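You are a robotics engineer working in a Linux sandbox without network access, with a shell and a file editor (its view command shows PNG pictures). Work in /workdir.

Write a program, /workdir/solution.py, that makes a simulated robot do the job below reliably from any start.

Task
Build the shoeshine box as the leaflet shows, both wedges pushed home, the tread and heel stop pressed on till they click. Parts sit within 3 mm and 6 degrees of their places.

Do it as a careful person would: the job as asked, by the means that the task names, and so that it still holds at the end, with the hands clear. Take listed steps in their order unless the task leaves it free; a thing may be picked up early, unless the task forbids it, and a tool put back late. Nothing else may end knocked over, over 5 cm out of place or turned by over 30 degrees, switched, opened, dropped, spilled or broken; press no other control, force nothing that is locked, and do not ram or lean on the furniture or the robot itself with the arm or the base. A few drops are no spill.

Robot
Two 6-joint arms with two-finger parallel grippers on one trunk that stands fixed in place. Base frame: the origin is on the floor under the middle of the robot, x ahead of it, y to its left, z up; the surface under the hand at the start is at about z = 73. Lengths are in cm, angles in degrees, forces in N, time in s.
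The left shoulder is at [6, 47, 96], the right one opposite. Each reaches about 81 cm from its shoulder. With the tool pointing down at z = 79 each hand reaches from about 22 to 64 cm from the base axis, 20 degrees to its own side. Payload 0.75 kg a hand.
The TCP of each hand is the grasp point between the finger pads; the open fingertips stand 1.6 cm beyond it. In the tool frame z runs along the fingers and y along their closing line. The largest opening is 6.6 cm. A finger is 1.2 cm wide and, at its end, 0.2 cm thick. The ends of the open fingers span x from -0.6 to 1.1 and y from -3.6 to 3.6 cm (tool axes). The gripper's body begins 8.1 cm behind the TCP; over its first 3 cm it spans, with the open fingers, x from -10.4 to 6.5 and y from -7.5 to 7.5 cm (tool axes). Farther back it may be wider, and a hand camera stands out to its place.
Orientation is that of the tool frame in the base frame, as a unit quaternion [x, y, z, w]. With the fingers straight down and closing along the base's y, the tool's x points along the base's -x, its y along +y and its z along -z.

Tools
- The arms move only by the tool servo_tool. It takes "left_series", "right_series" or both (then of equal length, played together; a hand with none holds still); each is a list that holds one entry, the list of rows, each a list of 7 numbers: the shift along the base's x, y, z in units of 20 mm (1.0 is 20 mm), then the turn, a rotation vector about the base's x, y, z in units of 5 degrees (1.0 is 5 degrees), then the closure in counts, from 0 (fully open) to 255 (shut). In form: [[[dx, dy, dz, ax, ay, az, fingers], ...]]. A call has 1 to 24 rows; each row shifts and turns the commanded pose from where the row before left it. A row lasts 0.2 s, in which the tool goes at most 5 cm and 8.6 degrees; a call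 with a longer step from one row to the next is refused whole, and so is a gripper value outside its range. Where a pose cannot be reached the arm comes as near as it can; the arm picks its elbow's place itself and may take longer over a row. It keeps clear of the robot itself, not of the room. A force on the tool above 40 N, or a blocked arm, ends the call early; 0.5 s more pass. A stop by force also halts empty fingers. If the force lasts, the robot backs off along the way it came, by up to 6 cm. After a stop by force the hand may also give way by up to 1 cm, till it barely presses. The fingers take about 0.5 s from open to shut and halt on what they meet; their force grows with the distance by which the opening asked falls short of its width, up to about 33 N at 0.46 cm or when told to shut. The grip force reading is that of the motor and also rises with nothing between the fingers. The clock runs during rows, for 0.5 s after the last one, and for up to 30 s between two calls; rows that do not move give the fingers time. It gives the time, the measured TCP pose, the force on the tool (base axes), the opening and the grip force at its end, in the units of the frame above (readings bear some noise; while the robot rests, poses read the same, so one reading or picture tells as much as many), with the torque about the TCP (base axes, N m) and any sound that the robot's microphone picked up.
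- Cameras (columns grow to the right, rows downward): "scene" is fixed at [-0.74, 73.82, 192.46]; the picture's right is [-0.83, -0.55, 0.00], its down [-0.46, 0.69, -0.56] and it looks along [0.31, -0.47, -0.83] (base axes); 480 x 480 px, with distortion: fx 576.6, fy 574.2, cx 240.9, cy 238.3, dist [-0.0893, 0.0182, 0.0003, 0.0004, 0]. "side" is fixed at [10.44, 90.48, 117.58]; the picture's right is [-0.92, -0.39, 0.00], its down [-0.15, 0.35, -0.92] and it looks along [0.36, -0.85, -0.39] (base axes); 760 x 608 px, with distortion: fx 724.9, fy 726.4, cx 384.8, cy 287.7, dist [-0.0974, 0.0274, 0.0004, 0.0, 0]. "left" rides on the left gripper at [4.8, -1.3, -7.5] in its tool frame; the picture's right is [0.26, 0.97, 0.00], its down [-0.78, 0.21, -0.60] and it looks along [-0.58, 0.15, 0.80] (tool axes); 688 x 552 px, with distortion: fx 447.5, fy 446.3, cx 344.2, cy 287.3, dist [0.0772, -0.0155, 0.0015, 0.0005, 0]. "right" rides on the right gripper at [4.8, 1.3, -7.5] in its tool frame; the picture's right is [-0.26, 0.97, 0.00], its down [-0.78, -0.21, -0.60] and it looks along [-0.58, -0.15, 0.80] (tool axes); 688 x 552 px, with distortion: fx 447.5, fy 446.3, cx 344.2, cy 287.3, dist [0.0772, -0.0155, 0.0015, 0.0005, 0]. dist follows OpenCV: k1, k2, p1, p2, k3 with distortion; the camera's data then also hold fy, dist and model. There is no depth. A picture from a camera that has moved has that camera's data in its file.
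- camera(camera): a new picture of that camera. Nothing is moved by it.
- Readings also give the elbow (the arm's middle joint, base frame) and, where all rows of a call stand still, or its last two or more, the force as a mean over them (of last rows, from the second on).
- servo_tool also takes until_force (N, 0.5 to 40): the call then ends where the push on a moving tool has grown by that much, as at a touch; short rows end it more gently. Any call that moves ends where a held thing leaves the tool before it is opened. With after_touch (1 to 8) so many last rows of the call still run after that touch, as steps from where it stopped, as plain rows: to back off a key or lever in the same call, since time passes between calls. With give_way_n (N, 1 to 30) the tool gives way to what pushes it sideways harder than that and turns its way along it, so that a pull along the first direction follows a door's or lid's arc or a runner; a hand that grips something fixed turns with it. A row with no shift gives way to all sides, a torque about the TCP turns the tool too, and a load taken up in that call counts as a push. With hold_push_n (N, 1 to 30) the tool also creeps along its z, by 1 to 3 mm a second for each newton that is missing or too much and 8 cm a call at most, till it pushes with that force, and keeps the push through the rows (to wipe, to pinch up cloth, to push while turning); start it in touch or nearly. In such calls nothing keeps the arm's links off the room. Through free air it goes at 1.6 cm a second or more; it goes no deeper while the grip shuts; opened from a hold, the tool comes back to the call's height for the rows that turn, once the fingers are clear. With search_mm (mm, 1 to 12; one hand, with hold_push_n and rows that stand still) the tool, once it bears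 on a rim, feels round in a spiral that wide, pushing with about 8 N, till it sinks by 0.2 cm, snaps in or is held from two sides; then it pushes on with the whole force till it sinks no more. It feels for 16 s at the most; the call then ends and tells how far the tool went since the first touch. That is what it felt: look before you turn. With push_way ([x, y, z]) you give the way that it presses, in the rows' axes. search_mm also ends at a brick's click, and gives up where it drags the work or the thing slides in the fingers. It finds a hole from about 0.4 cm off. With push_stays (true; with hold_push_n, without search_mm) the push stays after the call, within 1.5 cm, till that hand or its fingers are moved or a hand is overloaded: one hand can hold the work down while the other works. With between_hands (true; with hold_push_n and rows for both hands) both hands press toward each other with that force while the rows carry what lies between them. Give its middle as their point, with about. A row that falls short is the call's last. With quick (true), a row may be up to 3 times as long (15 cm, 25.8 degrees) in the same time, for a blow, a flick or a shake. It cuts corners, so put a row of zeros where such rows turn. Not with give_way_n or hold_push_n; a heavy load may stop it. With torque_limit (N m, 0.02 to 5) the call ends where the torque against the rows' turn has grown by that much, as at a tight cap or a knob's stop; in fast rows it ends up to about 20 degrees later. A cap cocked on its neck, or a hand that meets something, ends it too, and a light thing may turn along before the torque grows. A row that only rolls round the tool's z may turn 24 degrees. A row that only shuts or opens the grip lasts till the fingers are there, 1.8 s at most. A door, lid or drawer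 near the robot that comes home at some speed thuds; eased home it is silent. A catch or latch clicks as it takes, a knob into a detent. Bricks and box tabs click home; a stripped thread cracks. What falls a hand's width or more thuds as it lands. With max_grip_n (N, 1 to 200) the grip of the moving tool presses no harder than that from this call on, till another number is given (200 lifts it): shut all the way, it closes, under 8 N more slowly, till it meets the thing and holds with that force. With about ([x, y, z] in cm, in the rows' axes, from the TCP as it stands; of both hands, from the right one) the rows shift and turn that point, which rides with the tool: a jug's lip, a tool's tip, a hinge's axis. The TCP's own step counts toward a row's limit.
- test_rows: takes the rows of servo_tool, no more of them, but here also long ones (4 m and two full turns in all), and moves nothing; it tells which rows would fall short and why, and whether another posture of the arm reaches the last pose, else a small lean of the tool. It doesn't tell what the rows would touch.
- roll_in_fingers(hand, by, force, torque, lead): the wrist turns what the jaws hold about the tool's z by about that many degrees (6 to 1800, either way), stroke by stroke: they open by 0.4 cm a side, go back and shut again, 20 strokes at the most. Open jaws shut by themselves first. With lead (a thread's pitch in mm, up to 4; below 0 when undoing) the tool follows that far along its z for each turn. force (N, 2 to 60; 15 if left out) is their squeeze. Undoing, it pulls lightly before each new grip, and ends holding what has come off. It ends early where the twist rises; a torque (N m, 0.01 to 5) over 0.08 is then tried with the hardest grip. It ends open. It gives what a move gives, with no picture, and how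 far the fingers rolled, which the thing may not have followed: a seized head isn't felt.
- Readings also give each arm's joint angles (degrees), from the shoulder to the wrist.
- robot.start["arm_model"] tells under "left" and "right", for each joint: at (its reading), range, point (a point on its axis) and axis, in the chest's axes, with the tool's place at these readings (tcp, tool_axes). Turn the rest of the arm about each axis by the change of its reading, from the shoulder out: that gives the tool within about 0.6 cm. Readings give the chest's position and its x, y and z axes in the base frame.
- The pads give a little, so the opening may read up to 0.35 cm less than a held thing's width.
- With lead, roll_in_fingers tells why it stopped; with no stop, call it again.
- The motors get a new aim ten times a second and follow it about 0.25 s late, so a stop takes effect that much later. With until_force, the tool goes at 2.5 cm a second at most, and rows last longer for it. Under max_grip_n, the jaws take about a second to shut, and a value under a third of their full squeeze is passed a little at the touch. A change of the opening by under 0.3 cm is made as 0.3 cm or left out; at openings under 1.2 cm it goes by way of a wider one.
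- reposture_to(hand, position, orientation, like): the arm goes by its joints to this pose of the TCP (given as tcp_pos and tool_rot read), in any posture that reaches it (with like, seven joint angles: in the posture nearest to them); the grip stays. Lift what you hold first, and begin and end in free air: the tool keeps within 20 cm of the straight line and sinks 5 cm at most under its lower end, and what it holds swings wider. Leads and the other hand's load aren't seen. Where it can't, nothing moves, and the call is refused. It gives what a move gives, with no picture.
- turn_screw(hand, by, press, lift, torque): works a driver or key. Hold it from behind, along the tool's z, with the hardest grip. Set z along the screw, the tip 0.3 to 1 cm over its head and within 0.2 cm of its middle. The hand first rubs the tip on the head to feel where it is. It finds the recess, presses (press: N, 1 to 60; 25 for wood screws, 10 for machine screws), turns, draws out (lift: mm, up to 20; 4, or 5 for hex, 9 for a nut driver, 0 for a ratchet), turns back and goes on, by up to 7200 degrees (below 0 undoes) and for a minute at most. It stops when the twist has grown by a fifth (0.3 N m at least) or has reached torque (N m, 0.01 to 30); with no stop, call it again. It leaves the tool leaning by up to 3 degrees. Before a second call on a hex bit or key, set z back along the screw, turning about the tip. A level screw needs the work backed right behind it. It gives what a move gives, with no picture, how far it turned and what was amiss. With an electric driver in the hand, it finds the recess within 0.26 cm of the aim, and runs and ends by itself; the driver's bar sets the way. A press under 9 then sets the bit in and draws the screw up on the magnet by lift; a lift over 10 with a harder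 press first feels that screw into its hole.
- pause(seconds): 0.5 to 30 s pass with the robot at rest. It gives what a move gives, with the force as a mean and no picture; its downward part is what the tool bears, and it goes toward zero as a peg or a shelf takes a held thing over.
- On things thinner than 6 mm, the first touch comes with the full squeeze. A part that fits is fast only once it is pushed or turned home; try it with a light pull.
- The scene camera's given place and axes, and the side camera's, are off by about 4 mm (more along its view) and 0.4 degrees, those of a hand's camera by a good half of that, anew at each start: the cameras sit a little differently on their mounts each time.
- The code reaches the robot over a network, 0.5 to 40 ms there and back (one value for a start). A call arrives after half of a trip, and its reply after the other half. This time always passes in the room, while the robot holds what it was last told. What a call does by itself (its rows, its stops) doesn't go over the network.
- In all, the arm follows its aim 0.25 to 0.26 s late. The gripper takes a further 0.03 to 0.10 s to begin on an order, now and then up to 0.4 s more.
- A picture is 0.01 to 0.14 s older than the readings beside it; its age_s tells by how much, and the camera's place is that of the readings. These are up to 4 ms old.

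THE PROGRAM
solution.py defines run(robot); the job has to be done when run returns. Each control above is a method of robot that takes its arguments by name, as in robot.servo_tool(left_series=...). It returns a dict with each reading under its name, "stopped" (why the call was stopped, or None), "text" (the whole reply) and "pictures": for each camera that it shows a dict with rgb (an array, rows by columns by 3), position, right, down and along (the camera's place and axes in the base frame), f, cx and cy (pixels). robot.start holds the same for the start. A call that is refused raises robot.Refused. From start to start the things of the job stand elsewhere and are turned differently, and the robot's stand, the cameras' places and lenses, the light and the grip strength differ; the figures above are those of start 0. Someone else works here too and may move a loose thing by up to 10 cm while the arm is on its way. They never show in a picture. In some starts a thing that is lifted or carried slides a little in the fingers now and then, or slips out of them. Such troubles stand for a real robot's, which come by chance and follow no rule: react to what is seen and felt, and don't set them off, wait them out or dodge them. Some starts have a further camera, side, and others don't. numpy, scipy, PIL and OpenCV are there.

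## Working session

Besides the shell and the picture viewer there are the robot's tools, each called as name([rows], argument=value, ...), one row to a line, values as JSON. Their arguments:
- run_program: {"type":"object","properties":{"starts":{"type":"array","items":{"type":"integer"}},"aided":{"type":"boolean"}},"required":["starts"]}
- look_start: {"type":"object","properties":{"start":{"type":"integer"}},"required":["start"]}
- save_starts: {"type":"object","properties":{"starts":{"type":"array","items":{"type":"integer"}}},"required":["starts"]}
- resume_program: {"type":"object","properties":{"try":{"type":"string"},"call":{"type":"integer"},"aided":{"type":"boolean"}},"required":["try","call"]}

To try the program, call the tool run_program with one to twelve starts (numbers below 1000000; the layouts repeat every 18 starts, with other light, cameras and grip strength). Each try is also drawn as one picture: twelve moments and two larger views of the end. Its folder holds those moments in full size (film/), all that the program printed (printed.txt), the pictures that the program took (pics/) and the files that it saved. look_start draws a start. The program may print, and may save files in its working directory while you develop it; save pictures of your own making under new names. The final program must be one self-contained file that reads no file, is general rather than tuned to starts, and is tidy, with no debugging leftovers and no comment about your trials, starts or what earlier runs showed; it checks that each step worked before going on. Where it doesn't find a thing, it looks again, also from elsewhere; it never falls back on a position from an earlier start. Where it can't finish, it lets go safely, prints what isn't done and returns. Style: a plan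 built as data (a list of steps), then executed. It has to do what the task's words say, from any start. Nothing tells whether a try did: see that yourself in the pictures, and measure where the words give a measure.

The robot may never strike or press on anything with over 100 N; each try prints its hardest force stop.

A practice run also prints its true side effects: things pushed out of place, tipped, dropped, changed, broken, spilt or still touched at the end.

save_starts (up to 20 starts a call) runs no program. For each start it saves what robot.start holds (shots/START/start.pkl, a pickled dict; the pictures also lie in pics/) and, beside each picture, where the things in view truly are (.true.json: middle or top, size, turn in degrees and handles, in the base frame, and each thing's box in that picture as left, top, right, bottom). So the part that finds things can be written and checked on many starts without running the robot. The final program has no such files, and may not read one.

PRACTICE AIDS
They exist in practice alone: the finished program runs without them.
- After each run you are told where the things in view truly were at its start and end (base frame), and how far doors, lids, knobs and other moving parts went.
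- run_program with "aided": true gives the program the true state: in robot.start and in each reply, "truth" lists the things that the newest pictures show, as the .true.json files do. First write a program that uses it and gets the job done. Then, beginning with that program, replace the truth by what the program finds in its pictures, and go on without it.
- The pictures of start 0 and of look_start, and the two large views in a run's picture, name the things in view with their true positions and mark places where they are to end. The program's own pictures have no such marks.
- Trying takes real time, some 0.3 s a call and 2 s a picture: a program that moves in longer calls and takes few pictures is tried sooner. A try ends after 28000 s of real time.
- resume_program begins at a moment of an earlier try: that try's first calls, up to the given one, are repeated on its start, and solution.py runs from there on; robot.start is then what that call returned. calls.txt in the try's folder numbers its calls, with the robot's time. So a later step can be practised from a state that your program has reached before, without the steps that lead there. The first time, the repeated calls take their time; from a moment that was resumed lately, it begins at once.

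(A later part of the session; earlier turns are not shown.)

```bash
cd /workdir; cat > /tmp/e2.py <<'EOF'
exec(open('/tmp/ed.py').read())
sub('10','''        cv2.fillPoly(solid, [np.round((loop - self.corner) / GRAIN * 16).astype(np.int32) for loop in loops], 1, shift=4)
''','''        corners = [np.round((loop - self.corner) / GRAIN * 16).astype(np.int32) for loop in loops]
        cv2.fillPoly(solid, corners, 1, shift=4)
''')
sub('10','''sharp=(True, False)), Prism([disc(3.0, sides=32)], 2.9, 3.4, sharp=(False, True))],
    "tan",''','''sharp=(True, False)),
    Prism([disc(3.0, sides=32)], 2.9, 3.4, sharp=(False, True))], "tan",''')
block('10','TRAY = Kind(','PLATFORM =','''TRAY = Kind("fittings board", [
    Prism([oblong(20, 17), disc(1.32, -6, 5.5), disc(1.32, 2, 5.5)], 0, 1.4),
    Prism([oblong(2.7, 2.7, -4.5, -4)], 1.4, 2.4), Prism([oblong(1.9, 1.6, 5.5, -4)], 1.4, 2.4)], "grey", turns=(0,))
''')
sub('20','''        good = mutual & (1 - first < 0.6 * (1 - alike.max(1))) & (np.linalg.norm(ground_i - ground_j[best], axis=1) < 18)
''','''        near = np.linalg.norm(ground_i - ground_j[best], axis=1) < 18
        good = mutual & near & (1 - first < 0.6 * (1 - alike.max(1)))
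''')
sub('20','''    pixels = rows[:, 12] * np.linalg.norm(across, axis=1) * view.matrix[0, 0] / np.linalg.norm(points - view.eye, axis=1)
''','''    length = rows[:, 12] * np.linalg.norm(across, axis=1)
    pixels = length * view.matrix[0, 0] / np.linalg.norm(points - view.eye, axis=1)
''')
sub('20','''most)) for g, group in enumerate(groups) for thing in group.things]''','''most))
                     for g, group in enumerate(groups) for thing in group.things]''')
sub('20','''            return self.match(rest + tries @ lever.T, width, rows)[1] @ weight - 0.01 * weight.sum() * (tries ** 2).sum(1)
''','''            suits = self.match(rest + tries @ lever.T, width, rows)[1]
            return suits @ weight - 0.01 * weight.sum() * (tries ** 2).sum(1)
''')
sub('20','''            tries = tries + np.linalg.solve(normal, (np.einsum("tni,tn->ti", weighted, miss) - tries)[..., None])[..., 0]
''','''            right = np.einsum("tni,tn->ti", weighted, miss) - tries
            tries = tries + np.linalg.solve(normal, right[..., None])[..., 0]
''')
sub('25','''0.85), "brass": (66, 95, 0.3, 9),
        "gaudy"''','''0.85),
        "brass": (66, 95, 0.3, 9), "gaudy"''')
sub('25','''        return band(saturation, -1, 0.15, 0.05) * band(light - np.percentile(light[::4, ::4], 70), *SHADES[colour], 0.15)
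''','''        shade = light - np.percentile(light[::4, ::4], 70)
        return band(saturation, -1, 0.15, 0.05) * band(shade, *SHADES[colour], 0.15)
''')
sub('25','''            places = MAP_CORNER[:2] + CELL * random.choice(cells, 8000) - (turns @ random.choice(inside, 8000)[..., None])[:, :2, 0]
''','''            spots = MAP_CORNER[:2] + CELL * random.choice(cells, 8000)
            places = spots - (turns @ random.choice(inside, 8000)[..., None])[:, :2, 0]
''')
sub('25','''    for step in np.geomspace(0.8, 0.1, 10):
        twists = random.normal(0, step, (len(poses), 60, 6)) * (1, 1, 0.5 * free, 0.7 * free / size, 0.7 * free / size, 1 / size)
''','''    freedom = (1, 1, 0.5 * free, 0.7 * free / size, 0.7 * free / size, 1 / size)
    for step in np.geomspace(0.8, 0.1, 10):
        twists = random.normal(0, step, (len(poses), 60, 6)) * freedom
''')
sub('25','''    origins = [thing.middle for thing in [*(hint or wrong)[:1], *(t for t in known if t.kind is TRAY and kind in SMALL_KINDS)]]
''','''    trays = [thing for thing in known if thing.kind is TRAY and kind in SMALL_KINDS]
    origins = [thing.middle for thing in [*(hint or wrong)[:1], *trays]]
''')
sub('40','''gap=0.45, cost=2) + laid_over(0.45''','''gap=0.45, cost=2)
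    + laid_over(0.45''')
sub('40','''0.0, 2) + nipping(Y, 1.4, (0, 0, 0.7), 0.45, 1)''','''0.0, 2)
    + nipping(Y, 1.4, (0, 0, 0.7), 0.45, 1)''')
sub('40','''turn(Z, roll)
                  for lean in (0, 15, 30, 45) for a in''','''turn(Z, roll) for lean in (0, 15, 30, 45)
                  for a in''')
sub('40','''    cost[(lean > 75) | ((tools[..., 2, :3] @ LOW_SPOTS[:, :3].T - LOW_SPOTS[:, 3]).min(-1) + tools[..., 2, 3] < TABLE)] = np.inf
''','''    lowest = (tools[..., 2, :3] @ LOW_SPOTS[:, :3].T - LOW_SPOTS[:, 3]).min(-1) + tools[..., 2, 3]
    cost[(lean > 75) | (lowest < TABLE)] = np.inf
''')
sub('40','''def hold_costs(''','''def tightness(gap, least):
    return np.where(gap > least, 12 * np.maximum(0.35 - gap, 0), np.inf)


def hold_costs(''')
sub('40','np.where(gap > 0.04, 12 * np.maximum(0.35 - gap, 0), np.inf)','tightness(gap, 0.04)')
sub('40','np.where(gap > 0.15, 12 * np.maximum(0.35 - gap, 0), np.inf)','tightness(gap, 0.15)')
sub('40','The cost and the pose with which shut fingertips best come along a way to touch a part at a point, and shift it.','The cost and the best pose for shut fingertips to come along a way, touch a part at a point and shift it.')
sub('40','''scene.things), scene.room(arm, q[2:, some]''','''scene.things),
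                         scene.room(arm, q[2:, some]''')
sub('40','''    grid = np.array(list(itertools.product(range(0, 360, 20), (12, 27, 43, 60, 78), distances, range(0, 360, 30))), float)
''','''    bearings, slopes, rolls = range(0, 360, 20), (12, 27, 43, 60, 78), range(0, 360, 30)
    grid = np.array(list(itertools.product(bearings, slopes, distances, rolls)), float)
''')
sub('40','''        kept[kept] = scene.gaps(placed(arm.linkage.forward(q[kept]), specks(FINGER_SKIN * (1, 0, 1))), scene.things) > 1.5
''','''        between_fingers = placed(arm.linkage.forward(q[kept]), specks(FINGER_SKIN * (1, 0, 1)))
        kept[kept] = scene.gaps(between_fingers, scene.things) > 1.5
''')
sub('50','''        if not (self.go(arm, goal, 1, elbow_room if free else 1.0) or (free and self.go(other, PARK) and self.go(arm, goal, 1))):
''','''        if self.go(arm, goal, 1, elbow_room if free else 1.0):
            return
        if not (free and self.go(other, PARK) and self.go(arm, goal, 1)):
''')
sub('50','''                self.scene.things += find(views, self.table, lying_ways(kind), self.scene.things, kind in PART_KINDS) or []
''','''                found = find(views, self.table, lying_ways(kind), self.scene.things, kind in PART_KINDS)
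                self.scene.things += found or []
''')
sub('50','''if not a.held), key=lambda a:''','''if not a.held),
                      key=lambda a:''')
sub('55','''kind.resting(turn(X, roll))] for roll, x, y, _ in ways])''','''kind.resting(turn(X, roll))]
                      for roll, x, y, _ in ways])''')
sub('55','For each place, what it costs to bring a part from there to the pose of a leg, by way of up to two more places.','For each place, the cost of bringing a part from there to the pose of a leg, with up to two more stops.')
sub('55','''[Thing(kind, pose)])[0] for pose in poses])''','''[Thing(kind, pose)])[0]
                         for pose in poses])''')
sub('55','''    held = [arm.hold]
    costs = hold_costs(scene, arm, held, poses, [])[:, 0] + cramped + np.linalg.norm(poses[:, :3, 3] - part.middle, axis=1) / 10
''','''    held, far = [arm.hold], np.linalg.norm(poses[:, :3, 3] - part.middle, axis=1)
    costs = hold_costs(scene, arm, held, poses, [])[:, 0] + cramped + far / 10
''')
block('55','''    options, best = [], (np.inf,)
    for way, far''','''            options.append((after''','''    options, best = [], (np.inf,)

    def meets(moved, others):
        return gap_between(moved, others) < min(0.5, gap_between([part], others) - 0.1)

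    for way, far in itertools.product(ways, (1.5, 2.2, 3, 4.5, 6, 9, 13)):
        moved = [Thing(part.kind, shifted(part.pose, way * far * k / 3)) for k in (1, 2, 3)]
        if not meets(moved, solid) and firm(moved[-1].middle) > min(2, firm(part.middle) - 0.4):
            hit = [other for other in small if meets(moved, [other])]
            around = solid + [other for other in small if other not in hit]
            short = Thing(part.kind, shifted(part.pose, way * (far - 0.6)))
            after = max(taking_cost(shop, there, around) for there in (short, moved[-1]))
''')
sub('55','''    rig.follow(arm, np.vstack([rig.line(arm, pressed, 0.3), rig.line(arm, shifted(pressed, stroke), 0.3, pressed)]), dwell=2)
''','''    path = [rig.line(arm, pressed, 0.3), rig.line(arm, shifted(pressed, stroke), 0.3, pressed)]
    rig.follow(arm, np.vstack(path), dwell=2)
''')
sub('55','''around + [part])[0].min() for arm in shop.arms)''','''around + [part])[0].min()
               for arm in shop.arms)''')
sub('55','''    cost, pose, arm = min(((*best_poke(shop.scene, arm, rack, cheek, way, shift), arm) for arm in shop.arms), key=cheapness)
''','''    pokes = [(*best_poke(shop.scene, arm, rack, cheek, way, shift), arm) for arm in shop.arms]
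    cost, pose, arm = min(pokes, key=cheapness)
''')
sub('60','''    for angle, early in itertools.product((swing, swing - 180 * np.sign(swing))[:1 + (abs(swing) > 70)], (0.5, 0.1, 0.9)):
''','''    angles = [swing, swing - 180 * np.sign(swing)] if abs(swing) > 70 else [swing]
    for angle, early in itertools.product(angles, (0.5, 0.1, 0.9)):
''')
sub('60','''        ways.append(at(*(start[:2, 3] + moved[:, None] * (site - start)[:2, 3]).T, TABLE, heading(start) + turned * angle))
''','''        places = start[:2, 3] + moved[:, None] * (site - start)[:2, 3]
        ways.append(at(*places.T, TABLE, heading(start) + turned * angle))
''')
block('60','''    best = (np.inf, None, None, 0)
''','''        costs = (along''','''    best, own = (np.inf, None, None, 0), np.array([grasp.cost for grasp in STRIP_GRASPS])
    for arm in shop.arms:
        kept = np.argsort(hold_costs(shop.scene, arm, STRIP_GRASPS, way[:1], [], things)[0] + own)[:40]
        choices = [STRIP_GRASPS[g] for g in kept]
        along = np.maximum.accumulate(hold_costs(shop.scene, arm, choices, way[::2], [], things)) + own[kept]
''')
block('60','''    fixed = table_plan(shop.scene.of(RACK, TRAY, SIDE))''','''def choose_site''','''    fixed, x = table_plan(shop.scene.of(RACK, TRAY, SIDE)), max(27.3, shop.scene.surroundings.edge + 3.3)

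    def cost(lane):
        hit = [part for part in shop.loose(*SMALL_KINDS, FOOTREST) if gap_between([part], [lane]) < 1]
        return (abs(lane.middle[1] - site[1, 3]) / 4 + 20 * max(1.5 - fixed(lane.skin).min(), 0)
                + sum(part.kind.reach / 2 for part in hit))

    return min((Thing(BRIDGE, at(x, y, TABLE, 90)) for y in site[1, 3] + np.arange(-12, 13)), key=cost)


''')
sub('60','''    floor, surroundings, solid = shop.needed(FLOOR)[0], shop.scene.surroundings, shop.scene.of(RACK, TRAY, SIDE, DIVIDER, END)
''','''    floor, surroundings = shop.needed(FLOOR)[0], shop.scene.surroundings
    solid = shop.scene.of(RACK, TRAY, SIDE, DIVIDER, END)
''')
sub('60','''// 40 + 1]) for part in shop.loose(''','''// 40 + 1])
             for part in shop.loose(''')
sub('60','''((yaw - 91) / 5) ** 2 + max(0.8 * (x - 43) - y, 0) ** 2
                 + 2 * np.maximum(2 - tight[:, -1], 0) ** 2 + bother''','''((yaw - 91) / 5) ** 2
                 + max(0.8 * (x - 43) - y, 0) ** 2 + 2 * np.maximum(2 - tight[:, -1], 0) ** 2
                 + bother''')
sub('60','''                costs = costs + crowded * (2.5 + 40 * np.maximum(nearest - 9.7 - points[..., 0].min((1, 2)), 0) + 40 * (x < nearest))
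''','''                into_lane = np.maximum(nearest - 9.7 - points[..., 0].min((1, 2)), 0)
                costs = costs + crowded * (2.5 + 40 * into_lane + 40 * (x < nearest))
''')
sub('60','''            if taking_cost(shop, part, foreseen(shop, part)[2]) > min(taking_cost(shop, part, shop.scene.but(part)), 30) + 3:
''','''            later = taking_cost(shop, part, foreseen(shop, part)[2])
            if later > min(taking_cost(shop, part, shop.scene.but(part)), 30) + 3:
''')
sub('60','''    bridge = shop.needed(BRIDGE)[0]
    if shop.reserved[-1].kind is BRIDGE and (bridge not in cleared or table_plan(shop.reserved[1:-1])(bridge.skin).min() < 0.1):
''','''    bridge, evicted = shop.needed(BRIDGE)[0], shop.reserved[-1].kind is BRIDGE
    if evicted and (bridge not in cleared or table_plan(shop.reserved[1:-1])(bridge.skin).min() < 0.1):
''')
sub('60','''                if all(arm.held is not part for arm in shop.arms) and apart(pose, goal)[1] < 10 and sits(kind, beside(kind, pose, goal)):
''','''                held = any(arm.held is part for arm in shop.arms)
                if not held and apart(pose, goal)[1] < 10 and sits(kind, beside(kind, pose, goal)):
''')
sub('65','Takes a wedge in each hand and pushes them toward each other till they bind, so that the box stays where it is.','Takes a wedge in each hand and pushes both inward at once till they bind, so that the box stays put.')
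sub('70','''    return Step(name, do, lambda shop: sum(part.home for part in shop.built(*kinds)) == sum(kind.count for kind in kinds))
''','''    count = sum(kind.count for kind in kinds)
    return Step(name, do, lambda shop: sum(part.home for part in shop.built(*kinds)) == count)
''')
EOF
python /tmp/e2.py; python dev/final.py; awk 'length>120' solution.py; (timeout 500 python /tmp/det2.py "[3]" > /tmp/d1.txt 2>&1 &); timeout 500 bash /tmp/dryall.sh "[0]" "[5]" 2>&1 | tail -50 | cut -c1-170; cat /tmp/d1.txt
```

```text
unused attr missing
148130 bytes 2962 lines; over 120: 0 over 130: 0
0 t105 site [41.  2.] 91, 9, RAKE brid, (inf|17), R:trea 12, (inf|2), R:pill 0, (inf|3), R:pill 1, (inf|65), R:wedg 4, drag l 0/13, ||, L:end  4, L:end  0, L:side 1, L:si
3 17 t 79 [('heel stop', 0.24, 179.53)] []
 trea, (inf|19), R:trea 14, drag l 0/13, ||, L:end  5, L:end  0, L:side 2, L:side 0, L:divi 2, L:divi 1, (inf|inf), RAKE brid top, L:brid 4, (inf|7), R:wedg 3, L:wedg 3, 
3 17 t 79 [('heel stop', 0.24, 179.53)] []
 trea, (inf|19), R:trea 14, drag l 0/13, ||, L:end  5, L:end  0, L:side 2, L:side 0, L:divi 2, L:divi 1, (inf|inf), RAKE brid top, L:brid 4, (inf|7), R:wedg 3, L:wedg 3, R:wedg 3, R:pill 2, R:pill 1, R:foot 3, R:trea 6, (inf|14), R:heel 7, R:heel 5
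```

```bash
cd /workdir; bash dev/b.sh "PATIENCE=4"; rm -rf runs/02[0146]_*/pics
```

```text
(no output)
```

run_program(starts=[83,84,85,86,87,88,89,90,91], aided=true)

```text
start 83: the program ran to its end; ended at 3243 s after 1471 calls; force stops 0; side effects: none; picture: runs/028_start83/film.png
truly, at the start (base frame, cm): box floor middle [54.5, 4.1, 73.8], turned 7.0 degrees; red side board middle [34.6, 28.8, 77.3], turned -77.0 degrees; red side board middle [39.8, 30.0, 77.3], turned -77.0 degrees; divider middle [45.1, 31.2, 77.3], turned -77.0 degrees; divider middle [50.4, 32.4, 77.3], turned -77.0 degrees; end board middle [55.6, 33.6, 83.2], turned -77.0 degrees; end board middle [60.9, 34.8, 83.2], turned -77.0 degrees; bridge board middle [25.9, -3.6, 73.7], turned -84.0 degrees; red wedge middle [58.9, -15.1, 73.8], turned 50.0 degrees; pillar middle [41.2, -15.5, 75.8], turned -104.0 degrees; red wedge middle [35.2, -28.8, 73.8], turned -84.0 degrees; pillar middle [34.5, -9.3, 75.8], turned -83.0 degrees; footrest middle [26.1, -37.8, 73.6], turned -91.0 degrees; brass heel stop middle [24.3, -23.0, 73.7], turned 177.0 degrees; rubber tread middle [33.9, -18.7, 73.8], turned 15.0 degrees; fittings board middle [46.5, -36.0, 74.2], turned -90.0 degrees
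truly, at the end (base frame, cm): box floor middle [41.4, -1.2, 73.8], turned 87.0 degrees; red side board middle [35.2, -0.9, 78.2], turned 87.0 degrees; red side board middle [47.6, -1.5, 78.2], turned 87.0 degrees; divider middle [41.2, -5.0, 78.2], turned -3.0 degrees; divider middle [41.6, 2.5, 78.2], turned 177.0 degrees; end board middle [40.8, -12.7, 82.9], turned 177.0 degrees; end board middle [42.0, 10.3, 82.9], turned 177.0 degrees; bridge board middle [41.4, -1.2, 88.9], turned -93.0 degrees; red wedge middle [42.0, 10.6, 90.4], turned 87.0 degrees; pillar middle [41.2, -6.2, 91.3], turned -12.0 degrees; red wedge middle [40.8, -13.0, 90.4], turned -93.0 degrees; pillar middle [41.7, 3.8, 91.3], turned -18.0 degrees; footrest middle [41.4, -1.1, 93.6], turned 87.0 degrees; brass heel stop middle [41.1, -8.7, 94.5], turned -93.0 degrees; rubber tread middle [41.7, 3.9, 94.2], turned 87.0 degrees; timer knob middle [29.5, 53.0, 73.9], turned -40.0 degrees

start 84: the program ran to its end; ended at 2636 s after 1212 calls; force stops 0; side effects: none; picture: runs/028_start84/film.png
truly, at the start (base frame, cm): box floor middle [51.0, -3.9, 73.8], turned 85.0 degrees; red side board middle [33.1, 27.1, 77.3], turned -92.0 degrees; red side board middle [38.5, 26.9, 77.3], turned -92.0 degrees; divider middle [43.9, 26.7, 77.3], turned -92.0 degrees; divider middle [49.3, 26.5, 77.3], turned -92.0 degrees; end board middle [54.7, 26.3, 83.2], turned -92.0 degrees; end board middle [60.1, 26.0, 83.2], turned -92.0 degrees; bridge board middle [30.9, -5.8, 73.7], turned -82.0 degrees; red wedge middle [39.5, -23.8, 73.8], turned -113.0 degrees; pillar middle [48.0, -25.9, 75.8], turned 114.0 degrees; red wedge middle [50.8, -56.1, 73.8], turned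 123.0 degrees; pillar middle [33.2, -26.7, 75.8], turned -10.0 degrees; footrest middle [28.8, -42.8, 73.6], turned 65.0 degrees; brass heel stop middle [42.5, -24.5, 73.7], turned -67.0 degrees; rubber tread middle [38.4, -37.3, 74.7], turned 103.0 degrees; fittings board middle [47.5, -40.1, 74.2], turned -86.0 degrees
truly, at the end (base frame, cm): box floor middle [41.5, -2.1, 73.8], turned 88.0 degrees; red side board middle [35.3, -1.8, 78.2], turned 88.0 degrees; red side board middle [47.7, -2.3, 78.2], turned -92.0 degrees; divider middle [41.4, -5.9, 78.2], turned 178.0 degrees; divider middle [41.6, 1.7, 78.2], turned 178.0 degrees; end board middle [41.1, -13.5, 82.9], turned 178.0 degrees; end board middle [41.9, 9.4, 82.9], turned 178.0 degrees; bridge board middle [41.5, -2.1, 88.9], turned -92.0 degrees; red wedge middle [41.8, 9.8, 90.4], turned 88.0 degrees; pillar middle [41.7, 3.0, 91.3], turned -164.0 degrees; red wedge middle [41.1, -14.0, 90.4], turned -92.0 degrees; pillar middle [41.3, -7.0, 91.3], turned 60.0 degrees; footrest middle [41.5, -2.0, 93.6], turned 89.0 degrees; brass heel stop middle [41.3, -9.6, 94.5], turned -92.0 degrees; rubber tread middle [41.6, 3.0, 94.2], turned -91.0 degrees; timer knob middle [29.5, 48.0, 73.9], turned -40.0 degrees

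start 85: the program ran to its end; ended at 3326 s after 1488 calls; force stops 0; side effects: shine pillar1 on the floor; picture: runs/028_start85/film.png
truly, at the start (base frame, cm): box floor middle [60.9, 12.7, 73.8], turned 87.0 degrees; red side board middle [35.9, 41.9, 77.3], turned -95.0 degrees; red side board middle [41.2, 41.4, 77.3], turned -95.0 degrees; divider middle [46.6, 40.9, 77.3], turned -95.0 degrees; divider middle [52.0, 40.4, 77.3], turned -95.0 degrees; end board middle [57.4, 39.9, 83.2], turned -95.0 degrees; end board middle [62.7, 39.4, 83.2], turned -95.0 degrees; bridge board middle [42.8, 4.9, 73.7], turned -82.0 degrees; red wedge middle [35.4, -15.1, 73.8], turned -172.0 degrees; pillar middle [55.7, -39.3, 75.8], turned 11.0 degrees; red wedge middle [49.4, -40.9, 73.8], turned 105.0 degrees; pillar middle [51.8, -6.9, 75.8], turned 115.0 degrees; footrest middle [39.8, -28.7, 73.6], turned 115.0 degrees; brass heel stop middle [41.3, -21.0, 74.1], turned 18.0 degrees; rubber tread middle [40.6, 6.3, 74.7], turned 136.0 degrees; board stand middle [49.3, 40.7, 74.6], turned -95.0 degrees
truly, at the end (base frame, cm): box floor middle [49.3, 5.0, 73.8], turned 98.0 degrees; red side board middle [43.2, 4.1, 78.2], turned 98.0 degrees; red side board middle [55.5, 5.9, 78.2], turned -82.0 degrees; divider middle [48.8, 8.8, 78.2], turned -172.0 degrees; divider middle [49.9, 1.3, 78.2], turned -172.0 degrees; end board middle [50.8, -6.4, 83.0], turned -172.0 degrees; end board middle [47.8, 16.4, 82.9], turned -172.0 degrees; bridge board middle [49.3, 5.0, 88.9], turned -82.0 degrees; red wedge middle [47.7, 16.8, 90.4], turned 98.0 degrees; pillar middle [48.7, 9.9, 91.3], turned 145.0 degrees; red wedge middle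 [50.9, -6.8, 90.4], turned -82.0 degrees; pillar middle [-3.4, -59.2, 1.5], turned -39.0 degrees; footrest middle [66.3, -6.1, 78.1], turned 177.0 degrees; brass heel stop middle [41.3, -21.0, 74.1], turned 18.0 degrees; rubber tread middle [52.5, -21.5, 75.4], turned 70.0 degrees; timer knob middle [39.5, 63.0, 73.9], turned -40.0 degrees

start 86: the program ran to its end; ended at 1604 s after 638 calls; force stops 0; side effects: none; picture: runs/028_start86/film.png
truly, at the start (base frame, cm): box floor middle [47.6, 15.0, 73.8], turned 180.0 degrees; red side board middle [20.8, 40.6, 77.3], turned -95.0 degrees; red side board middle [26.2, 40.1, 77.3], turned -95.0 degrees; divider middle [31.6, 39.6, 77.3], turned -95.0 degrees; divider middle [37.0, 39.1, 77.3], turned -95.0 degrees; end board middle [42.4, 38.6, 83.2], turned -95.0 degrees; end board middle [47.7, 38.1, 83.2], turned -95.0 degrees; bridge board middle [23.6, 3.5, 73.7], turned -93.0 degrees; red wedge middle [44.9, -0.8, 73.8], turned -95.0 degrees; pillar middle [32.0, -13.7, 75.8], turned -154.0 degrees; red wedge middle [29.6, -36.6, 73.8], turned -151.0 degrees; pillar middle [29.5, -23.3, 75.8], turned -95.0 degrees; footrest middle [20.6, -26.5, 73.6], turned -97.0 degrees; brass heel stop middle [49.6, -19.9, 75.1], turned 85.0 degrees; rubber tread middle [35.8, -5.5, 73.8], turned -92.0 degrees; board stand middle [34.3, 39.4, 74.6], turned -95.0 degrees
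truly, at the end (base frame, cm): box floor middle [40.2, 4.0, 73.8], turned -90.0 degrees; red side board middle [26.4, 36.0, 76.4], turned -90.0 degrees; red side board middle [46.4, 4.0, 78.2], turned 90.0 degrees; divider middle [49.3, 24.1, 76.5], turned 0.0 degrees; divider middle [37.0, 39.1, 77.3], turned -95.0 degrees; end board middle [40.2, -7.5, 82.9], turned 0.0 degrees; end board middle [40.2, 15.5, 82.9], turned 180.0 degrees; bridge board middle [25.3, 2.9, 73.7], turned -93.0 degrees; red wedge middle [30.7, 25.3, 73.8], turned 87.0 degrees; pillar middle [32.0, -13.7, 75.8], turned -154.0 degrees; red wedge middle [29.6, -36.6, 73.8], turned -151.0 degrees; pillar middle [29.5, -23.3, 75.8], turned -95.0 degrees; footrest middle [20.6, -26.5, 73.6], turned -97.0 degrees; brass heel stop middle [49.6, -19.9, 75.1], turned 87.0 degrees; rubber tread middle [39.5, -23.7, 75.4], turned 91.0 degrees; blue shoe nozzle middle [46.5, 60.3, 78.9], turned -90.0 degrees

start 87: the program ran to its end; ended at 2646 s after 1219 calls; force stops 0; side effects: none; picture: runs/028_start87/film.png
truly, at the start (base frame, cm): box floor middle [49.5, 7.0, 73.8], turned -90.0 degrees; red side board middle [38.1, 37.1, 77.3], turned -82.0 degrees; red side board middle [43.4, 37.8, 77.3], turned -82.0 degrees; divider middle [48.8, 38.6, 77.3], turned -82.0 degrees; divider middle [54.1, 39.3, 77.3], turned -82.0 degrees; end board middle [59.5, 40.0, 83.2], turned -82.0 degrees; end board middle [64.8, 40.8, 83.2], turned -82.0 degrees; bridge board middle [24.7, -1.0, 73.7], turned -90.0 degrees; red wedge middle [36.1, -5.1, 73.8], turned -88.0 degrees; pillar middle [49.5, -11.8, 75.8], turned -154.0 degrees; red wedge middle [33.5, -38.1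, 73.8], turned 26.0 degrees; pillar middle [58.4, -34.0, 75.8], turned 9.0 degrees; footrest middle [25.1, -28.8, 73.6], turned -95.0 degrees; brass heel stop middle [46.7, -31.7, 75.1], turned 8.0 degrees; rubber tread middle [43.9, 1.4, 75.5], turned 75.0 degrees; board stand middle [51.5, 38.9, 74.6], turned -82.0 degrees
truly, at the end (base frame, cm): box floor middle [41.4, 1.4, 73.8], turned -87.0 degrees; red side board middle [35.2, 1.1, 78.2], turned 94.0 degrees; red side board middle [47.6, 1.8, 78.2], turned -86.0 degrees; divider middle [41.6, -2.4, 78.2], turned 4.0 degrees; divider middle [41.2, 5.2, 78.2], turned -176.0 degrees; end board middle [40.7, 12.9, 82.9], turned 4.0 degrees; end board middle [42.1, -10.0, 82.9], turned -176.0 degrees; bridge board middle [41.5, 1.4, 88.9], turned -86.0 degrees; red wedge middle [40.6, 13.4, 90.4], turned 94.0 degrees; pillar middle [41.2, 6.5, 91.3], turned -150.0 degrees; red wedge middle [42.2, -10.3, 90.4], turned -87.0 degrees; pillar middle [41.8, -3.5, 91.3], turned 109.0 degrees; footrest middle [41.5, 1.5, 93.6], turned 94.0 degrees; brass heel stop middle [42.0, -6.1, 94.5], turned -86.0 degrees; rubber tread middle [41.2, 6.5, 94.2], turned 94.0 degrees; timer knob middle [29.5, 63.0, 73.9], turned -40.0 degrees

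start 88: the program ran to its end; ended at 2684 s after 1236 calls; force stops 0; side effects: none; picture: runs/028_start88/film.png
truly, at the start (base frame, cm): box floor middle [42.7, -7.0, 73.8], turned -86.0 degrees; red side board middle [33.3, 30.4, 77.3], turned -101.0 degrees; red side board middle [38.6, 29.4, 77.3], turned -101.0 degrees; divider middle [43.9, 28.4, 77.3], turned -101.0 degrees; divider middle [49.2, 27.3, 77.3], turned -101.0 degrees; end board middle [54.5, 26.3, 83.2], turned -101.0 degrees; end board middle [59.8, 25.3, 83.2], turned -101.0 degrees; bridge board middle [28.6, -7.9, 73.7], turned -93.0 degrees; red wedge middle [22.7, -18.5, 73.8], turned 96.0 degrees; pillar middle [57.7, -4.9, 75.8], turned -9.0 degrees; red wedge middle [31.9, -45.0, 73.8], turned 84.0 degrees; pillar middle [53.5, -40.3, 76.1], turned -88.0 degrees; footrest middle [26.3, -36.4, 73.6], turned -94.0 degrees; brass heel stop middle [48.9, -14.7, 75.4], turned 39.0 degrees; rubber tread middle [31.8, -41.3, 74.2], turned -25.0 degrees; board stand middle [46.5, 27.9, 74.6], turned -101.0 degrees
truly, at the end (base frame, cm): box floor middle [42.5, 0.3, 73.8], turned -91.0 degrees; red side board middle [36.3, 0.3, 78.2], turned 89.0 degrees; red side board middle [48.7, 0.2, 78.2], turned -91.0 degrees; divider middle [42.5, 4.0, 78.2], turned -1.0 degrees; divider middle [42.4, -3.6, 78.2], turned -1.0 degrees; end board middle [42.6, 11.7, 83.0], turned 179.0 degrees; end board middle [42.3, -11.2, 82.9], turned 179.0 degrees; bridge board middle [42.5, 0.3, 88.9], turned -91.0 degrees; red wedge middle [42.6, 12.0, 90.4], turned 90.0 degrees; pillar middle [42.5, -4.7, 91.3], turned 15.0 degrees; red wedge middle [42.3, -11.5, 90.4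], turned -91.0 degrees; pillar middle [42.6, 5.3, 91.3], turned -130.0 degrees; footrest middle [42.6, 0.3, 93.6], turned 89.0 degrees; brass heel stop middle [42.5, -7.3, 94.5], turned -92.0 degrees; rubber tread middle [42.7, 5.3, 94.2], turned 89.0 degrees; timer knob middle [29.5, 53.0, 73.9], turned -40.0 degrees

start 89: the program ran to its end; ended at 2588 s after 1185 calls; force stops 0; side effects: none; picture: runs/028_start89/film.png
truly, at the start (base frame, cm): box floor middle [45.2, 8.3, 73.8], turned 102.0 degrees; red side board middle [24.9, 36.9, 77.3], turned -94.0 degrees; red side board middle [30.3, 36.5, 77.3], turned -94.0 degrees; divider middle [35.7, 36.2, 77.3], turned -94.0 degrees; divider middle [41.1, 35.8, 77.3], turned -94.0 degrees; end board middle [46.5, 35.4, 83.2], turned -94.0 degrees; end board middle [51.8, 35.1, 83.2], turned -94.0 degrees; bridge board middle [26.1, -1.1, 73.7], turned -88.0 degrees; red wedge middle [44.5, -10.3, 73.8], turned -175.0 degrees; pillar middle [48.0, -15.3, 75.8], turned -39.0 degrees; red wedge middle [33.3, -12.0, 73.8], turned 76.0 degrees; pillar middle [53.9, -12.1, 75.8], turned -167.0 degrees; footrest middle [27.0, -31.5, 73.6], turned -90.0 degrees; brass heel stop middle [32.9, -17.8, 73.7], turned 74.0 degrees; rubber tread middle [25.9, -23.7, 74.6], turned 63.0 degrees; board stand middle [38.4, 36.0, 74.6], turned -94.0 degrees
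truly, at the end (base frame, cm): box floor middle [43.3, 1.8, 73.8], turned 94.0 degrees; red side board middle [37.1, 1.4, 78.2], turned 94.0 degrees; red side board middle [49.5, 2.2, 78.2], turned 94.0 degrees; divider middle [43.0, 5.6, 78.2], turned -176.0 degrees; divider middle [43.6, -2.0, 78.2], turned 4.0 degrees; end board middle [42.5, 13.3, 82.9], turned -176.0 degrees; end board middle [44.1, -9.7, 82.9], turned -176.0 degrees; bridge board middle [43.3, 1.8, 88.9], turned -86.0 degrees; red wedge middle [42.4, 13.6, 90.4], turned 94.0 degrees; pillar middle [42.9, 6.8, 91.3], turned -89.0 degrees; red wedge middle [44.1, -10.0, 90.4], turned -86.0 degrees; pillar middle [43.7, -3.1, 91.3], turned 177.0 degrees; footrest middle [43.3, 1.9, 93.6], turned 95.0 degrees; brass heel stop middle [43.9, -5.7, 94.5], turned -86.0 degrees; rubber tread middle [42.9, 6.9, 94.2], turned 94.0 degrees; blue shoe nozzle middle [51.5, 55.3, 78.9], turned -90.0 degrees

start 90: the program ran to its end; ended at 25 s after 17 calls; force stops 0; side effects: none; picture: runs/028_start90/film.png
truly, at the start (base frame, cm): box floor middle [47.6, 10.3, 73.8], turned -81.0 degrees; red side board middle [27.9, 36.3, 77.3], turned -90.0 degrees; red side board middle [33.3, 36.3, 77.3], turned -90.0 degrees; divider middle [38.7, 36.3, 77.3], turned -90.0 degrees; divider middle [44.1, 36.3, 77.3], turned -90.0 degrees; end board middle [49.5, 36.3, 83.2], turned -90.0 degrees; end board middle [54.9, 36.3, 83.2], turned -90.0 degrees; bridge board middle [25.3, 3.6, 73.7], turned -92.0 degrees; red wedge middle [32.8, -8.6, 73.8], turned -67.0 degrees; pillar middle [41.4, -9.1, 75.8], turned 8.0 degrees; red wedge middle [30.7, -36.2, 73.8], turned -79.0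 degrees; pillar middle [52.0, -8.1, 75.8], turned 74.0 degrees; footrest middle [24.2, -24.6, 73.6], turned -88.0 degrees; brass heel stop middle [43.9, -15.4, 74.1], turned 90.0 degrees; rubber tread middle [27.9, 8.4, 74.5], turned 157.0 degrees; board stand middle [41.4, 36.3, 74.6], turned -90.0 degrees
truly, at the end (base frame, cm): box floor middle [47.6, 10.3, 73.8], turned -81.0 degrees; red side board middle [27.9, 36.3, 77.3], turned -90.0 degrees; red side board middle [33.3, 36.3, 77.3], turned -90.0 degrees; divider middle [38.7, 36.3, 77.3], turned -90.0 degrees; divider middle [44.1, 36.3, 77.3], turned -90.0 degrees; end board middle [49.5, 36.3, 83.2], turned -90.0 degrees; end board middle [54.9, 36.3, 83.2], turned -90.0 degrees; bridge board middle [25.3, 3.6, 73.7], turned -92.0 degrees; red wedge middle [32.8, -8.6, 73.8], turned -67.0 degrees; pillar middle [41.4, -9.1, 75.8], turned 8.0 degrees; red wedge middle [30.7, -36.2, 73.8], turned -79.0 degrees; pillar middle [52.0, -8.1, 75.8], turned 74.0 degrees; footrest middle [24.2, -24.6, 73.6], turned -88.0 degrees; brass heel stop middle [43.9, -15.4, 74.1], turned 90.0 degrees; rubber tread middle [27.9, 8.4, 74.5], turned 157.0 degrees; timer knob middle [29.5, 63.0, 73.9], turned -40.0 degrees

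start 91: the program ran to its end; ended at 2826 s after 1356 calls; force stops 0; side effects: none; picture: runs/028_start91/film.png
truly, at the start (base frame, cm): box floor middle [51.1, 4.5, 73.8], turned -100.0 degrees; red side board middle [31.0, 32.7, 77.3], turned -82.0 degrees; red side board middle [36.4, 33.4, 77.3], turned -82.0 degrees; divider middle [41.7, 34.2, 77.3], turned -82.0 degrees; divider middle [47.1, 34.9, 77.3], turned -82.0 degrees; end board middle [52.4, 35.7, 83.2], turned -82.0 degrees; end board middle [57.8, 36.4, 83.2], turned -82.0 degrees; bridge board middle [35.2, 0.0, 73.7], turned -92.0 degrees; red wedge middle [28.0, -8.3, 73.8], turned 57.0 degrees; pillar middle [66.3, -24.8, 75.8], turned -70.0 degrees; red wedge middle [41.6, -16.5, 73.8], turned -74.0 degrees; pillar middle [57.7, -15.9, 75.8], turned 142.0 degrees; footrest middle [30.2, -35.6, 73.6], turned 78.0 degrees; brass heel stop middle [58.6, -29.4, 75.1], turned -109.0 degrees; rubber tread middle [40.3, -27.5, 74.0], turned 42.0 degrees; board stand middle [44.4, 34.6, 74.6], turned -82.0 degrees
truly, at the end (base frame, cm): box floor middle [42.4, 2.2, 73.8], turned -85.0 degrees; red side board middle [36.3, 1.7, 78.2], turned 95.0 degrees; red side board middle [48.6, 2.7, 78.2], turned 95.0 degrees; divider middle [42.8, -1.6, 78.2], turned 5.0 degrees; divider middle [42.2, 6.0, 78.2], turned -175.0 degrees; end board middle [41.5, 13.7, 82.9], turned 5.0 degrees; end board middle [43.4, -9.2, 82.9], turned -175.0 degrees; bridge board middle [42.4, 2.2, 88.9], turned 95.0 degrees; red wedge middle [41.4, 14.1, 90.4], turned 96.0 degrees; pillar middle [42.9, -2.8, 91.3], turned -100.0 degrees; red wedge middle [43.4, -9.5, 90.4], turned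 -85.0 degrees; pillar middle [42.1, 7.2, 91.3], turned -172.0 degrees; footrest middle [42.5, 2.3, 93.6], turned 95.0 degrees; brass heel stop middle [43.1, -5.3, 94.5], turned -86.0 degrees; rubber tread middle [42.0, 7.3, 94.2], turned -85.0 degrees; timer knob middle [34.5, 58.0, 73.9], turned -40.0 degrees
```

```bash
cd /workdir; bash dev/sum.sh 028 | cut -c1-260; cat runs/028_start90/out.txt | cut -c1-200 | head -40; cat runs/028_start90/calls.txt | cut -c1-200; python dev/pecks.py 028
```

```text
## 028_start83
138: lay the floor ready: the floor is not where it was
559: put in the divider no. 1: the left arm stopped: stopped in row 6 (left hand): the held thing left the tool; the commanded pose is now the measured one
1468 ==== checkpoint end clock 3230.5 cpu 526
rss 592 NOT DONE []
## 028_start84
897: put in the footrest: the right arm stopped: stopped in row 18 (right hand): the held thing left the tool; the commanded pose is now the measured one
1209 ==== checkpoint end clock 2621.4 cpu 297
rss 532 NOT DONE []
## 028_start85
1092: put in the footrest: the right arm stopped: stopped in row 4 (right hand): the held thing left the tool; the commanded pose is now the measured one
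1203: put in the footrest: the left arm is too short
1291: put in the footrest: the left arm stopped: stopped in row 3 (left hand): the held thing left the tool; the commanded pose is now the measured one
1421: put in the footrest: the footrest is not where it was
1487: put in the footrest: the footrest is not where it was
1487 ==== checkpoint end clock 3294.5 cpu 553
rss 536 NOT DONE ['put in the footrest', 'put in the tread', 'put in the heel stop', 'press on the tread and t
## 028_start86
408: put in the side board no. 2: the left arm stopped: left hand out of reach, approached as far as the arm can
481: put in the side board no. 2: the left arm finds no way
485: put in the side board no. 2: the left arm stopped: stopped in row 18 (left hand): the held thing left the tool; the commanded pose is now the measured one
577: put in the side board no. 2: no hand gets at the side board
637: put in the side board no. 2: no hand gets at the side board
 637 ==== checkpoint end clock 1587.2 cpu 471
rss 525 NOT DONE ['put in the side board no. 2', 'put in the divider no. 1', 'put in the divider no. 2', 'put 
## 028_start87
1216 ==== checkpoint end clock 2634.3 cpu 344
rss 551 NOT DONE []
## 028_start88
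1233 ==== checkpoint end clock 2672.6 cpu 330
rss 539 NOT DONE []
## 028_start89
1182 ==== checkpoint end clock 2576.0 cpu 376
rss 511 NOT DONE []
## 028_start90
0: find the kit: the right arm is too short
3: find the kit: the right arm is too short
6: find the kit: the right arm is too short
9: find the kit: the right arm is too short
12: find the kit: the right arm is too short
  15 ==== checkpoint end clock 18.9 cpu 1
rss 116 NOT DONE ['find the kit', 'lay the floor ready', 'put in the end board no. 1', 'put in the end board n
## 028_start91
1159: put in the heel stop: the right arm stopped: stopped in row 7 (right hand): the held thing left the tool; the commanded pose is now the measured one
1353 ==== checkpoint end clock 2812.8 cpu 326
rss 546 NOT DONE []
   0 ==== checkpoint find the kit clock 0.0 cpu 1
find the kit: the right arm is too short
   3 Traceback (most recent call last):
  File "solution.py", line 2965, in execute
    step.do(shop)
    ~~~~~~~^^^^^^
  File "solution.py", line 1791, in first_survey
    rig.slide(arm, frame(arm.tool[:3, :3], (*arm.tool[:2, 3], ABOVE_ALL)), 2)
    ~~~~~~~~~^^^^^^^^^^^^^^^^^^^^^^^^^^^^^^^^^^^^^^^^^^^^^^^^^^^^^^^^^^^^^^^^
  File "solution.py", line 1353, in slide
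    self.follow(arm, self.line(arm, goal, step), dwell=2)
                     ~~~~~~~~~^^^^^^^^^^^^^^^^^
  File "solution.py", line 1349, in line
    raise Trouble(f"the {arm.side} arm is too short")
<run_path>.Trouble: the right arm is too short

   3 ==== checkpoint find the kit clock 6.6 cpu 1
find the kit: the right arm is too short
   6 Traceback (most recent call last):
  File "solution.py", line 2965, in execute
    step.do(shop)
    ~~~~~~~^^^^^^
  File "solution.py", line 1791, in first_survey
    rig.slide(arm, frame(arm.tool[:3, :3], (*arm.tool[:2, 3], ABOVE_ALL)), 2)
    ~~~~~~~~~^^^^^^^^^^^^^^^^^^^^^^^^^^^^^^^^^^^^^^^^^^^^^^^^^^^^^^^^^^^^^^^^
  File "solution.py", line 1353, in slide
    self.follow(arm, self.line(arm, goal, step), dwell=2)
                     ~~~~~~~~~^^^^^^^^^^^^^^^^^
  File "solution.py", line 1349, in line
    raise Trouble(f"the {arm.side} arm is too short")
<run_path>.Trouble: the right arm is too short

   6 ==== checkpoint find the kit clock 9.7 cpu 1
find the kit: the right arm is too short
   9 Traceback (most recent call last):
  File "solution.py", line 2965, in execute
    step.do(shop)
    ~~~~~~~^^^^^^
  File "solution.py", line 1791, in first_survey
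    rig.slide(arm, frame(arm.tool[:3, :3], (*arm.tool[:2, 3], ABOVE_ALL)), 2)
1 2.4 s servo_tool
2 5.8 s servo_tool
3 6.6 s reposture_to
4 7.9 s servo_tool
5 8.9 s servo_tool
6 9.7 s reposture_to
7 11.0 s servo_tool
8 12.0 s servo_tool
9 12.7 s reposture_to
10 14.1 s servo_tool
11 15.0 s servo_tool
12 15.8 s reposture_to
13 17.2 s servo_tool
14 18.1 s servo_tool
15 18.9 s reposture_to
16 24.3 s servo_tool
17 25.1 s reposture_to
put in the end board 1 1 1 1 1 1 1 1 1 1 1 1 1 1 2 1
put in the side board 1 1 1 1 1 2 1 1 1 1 1 1 1 1 1
put in the divider 3 1 1 1 1 1 1 1 1 3 1 1 1 1
put in the bridge 2 1 4 1 1 1 1
put in the wedge 4 3 1 1 1 1 2 1 4 2 1 2 4 1
put in the pillar 1 1 1 1 1 1 1 1 1 1 1 1 1 1 1
put in the footrest 1 2 1 1 1 1
put in the tread 1 1 2 1 1 1
put in the heel stop 1 1 1 1 1 2
```

```bash
cd /workdir; cat > /tmp/t1.py <<'EOF'
exec(open('/workdir/dev/lab.py').read())
R={}
for d in sorted(glob.glob('/workdir/runs/0*_start*')):
    try: r=pickle.load(open(d+'/log.pkl','rb'))[2]
    except Exception as e: continue
    if r['clock']>0: continue
    R[int(d.split('start')[-1])]=r
for s,r in sorted(R.items()):
    if s>40 or 1: print(s,s%18,*[(np.round(r[h+'_tcp_pos']).astype(int).tolist(),np.round(readq(r,h)).astype(int).tolist()) for h in SIDES]) if s in(90,0,18,36,72,54) or readq(r,'right')[2]<55 or readq(r,'left')[2]<55 or min(r['left_tcp_pos'][2],r['right_tcp_pos'][2])<90 else 0
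for h in SIDES:
    P=np.array([r[h+'_tcp_pos'] for r in R.values()]); print(h,P.min(0),P.max(0)); Q=np.array([readq(r,h) for r in R.values()]); print(Q.min(0),Q.max(0))
    print([round(float(np.degrees(np.arccos(-ZERO[h].forward(q)[2,2]))),0) for q in Q][:30])
pickle.dump({s:{k:v for k,v in r.items() if k!='pictures'} for s,r in R.items()},open('/tmp/starts.pkl','wb'))
EOF
python /tmp/t1.py
```

```text
0 0 ([33, 25, 104], [38, -2, 96, 0, 87, 38]) ([29, -2, 94], [63, 31, 67, 0, 83, 63])
14 14 ([46, 34, 102], [18, 12, 82, 0, 87, 18]) ([29, -2, 101], [63, 32, 52, 0, 96, 63])
18 0 ([42, 34, 99], [20, 7, 95, 0, 79, 20]) ([28, -6, 94], [62, 25, 77, 0, 79, 62])
36 0 ([40, 33, 99], [23, 3, 100, 0, 77, 23]) ([28, -6, 94], [62, 24, 80, 0, 78, 61])
45 9 ([35, 24, 105], [39, 2, 89, 0, 90, 39]) ([35, -4, 98], [56, 35, 54, 0, 92, 56])
50 14 ([40, 30, 105], [26, 4, 86, 0, 91, 26]) ([29, -1, 100], [63, 33, 54, 0, 94, 63])
72 0 ([36, 22, 105], [40, 6, 85, 0, 90, 40]) ([29, -3, 94], [63, 30, 69, 0, 82, 63])
87 15 ([37, 20, 101], [42, 11, 85, 0, 85, 41]) ([35, -5, 102], [55, 33, 51, 0, 98, 55])
90 0 ([35, 23, 97], [40, 7, 99, 0, 75, 40]) ([35, -4, 97], [56, 36, 54, 0, 91, 56])
left [27.69  6.55 96.52] [ 47.1   38.98 107.52]
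[11.89 -1.87 58.08 -0.16 74.9  11.88] [ 61.4   27.48  99.98   0.12 100.59  61.16]
[1.0, 1.0, 1.0, 1.0, 1.0, 1.0, 1.0, 1.0, 1.0, 1.0, 1.0, 1.0, 1.0, 1.0, 1.0, 1.0, 1.0, 1.0, 1.0, 1.0, 1.0, 1.0, 1.0, 1.0, 1.0, 1.0, 1.0, 1.0, 1.0, 1.0]
right [ 25.94 -28.88  94.23] [ 42.71  -1.44 107.17]
[26.3   5.92 50.8  -0.16 76.37 26.19] [63.46 35.64 93.33  0.12 99.71 63.23]
[1.0, 1.0, 1.0, 1.0, 1.0, 1.0, 1.0, 1.0, 1.0, 1.0, 1.0, 1.0, 1.0, 1.0, 1.0, 1.0, 1.0, 1.0, 1.0, 1.0, 1.0, 1.0, 1.0, 1.0, 1.0, 1.0, 1.0, 1.0, 1.0, 1.0]
```

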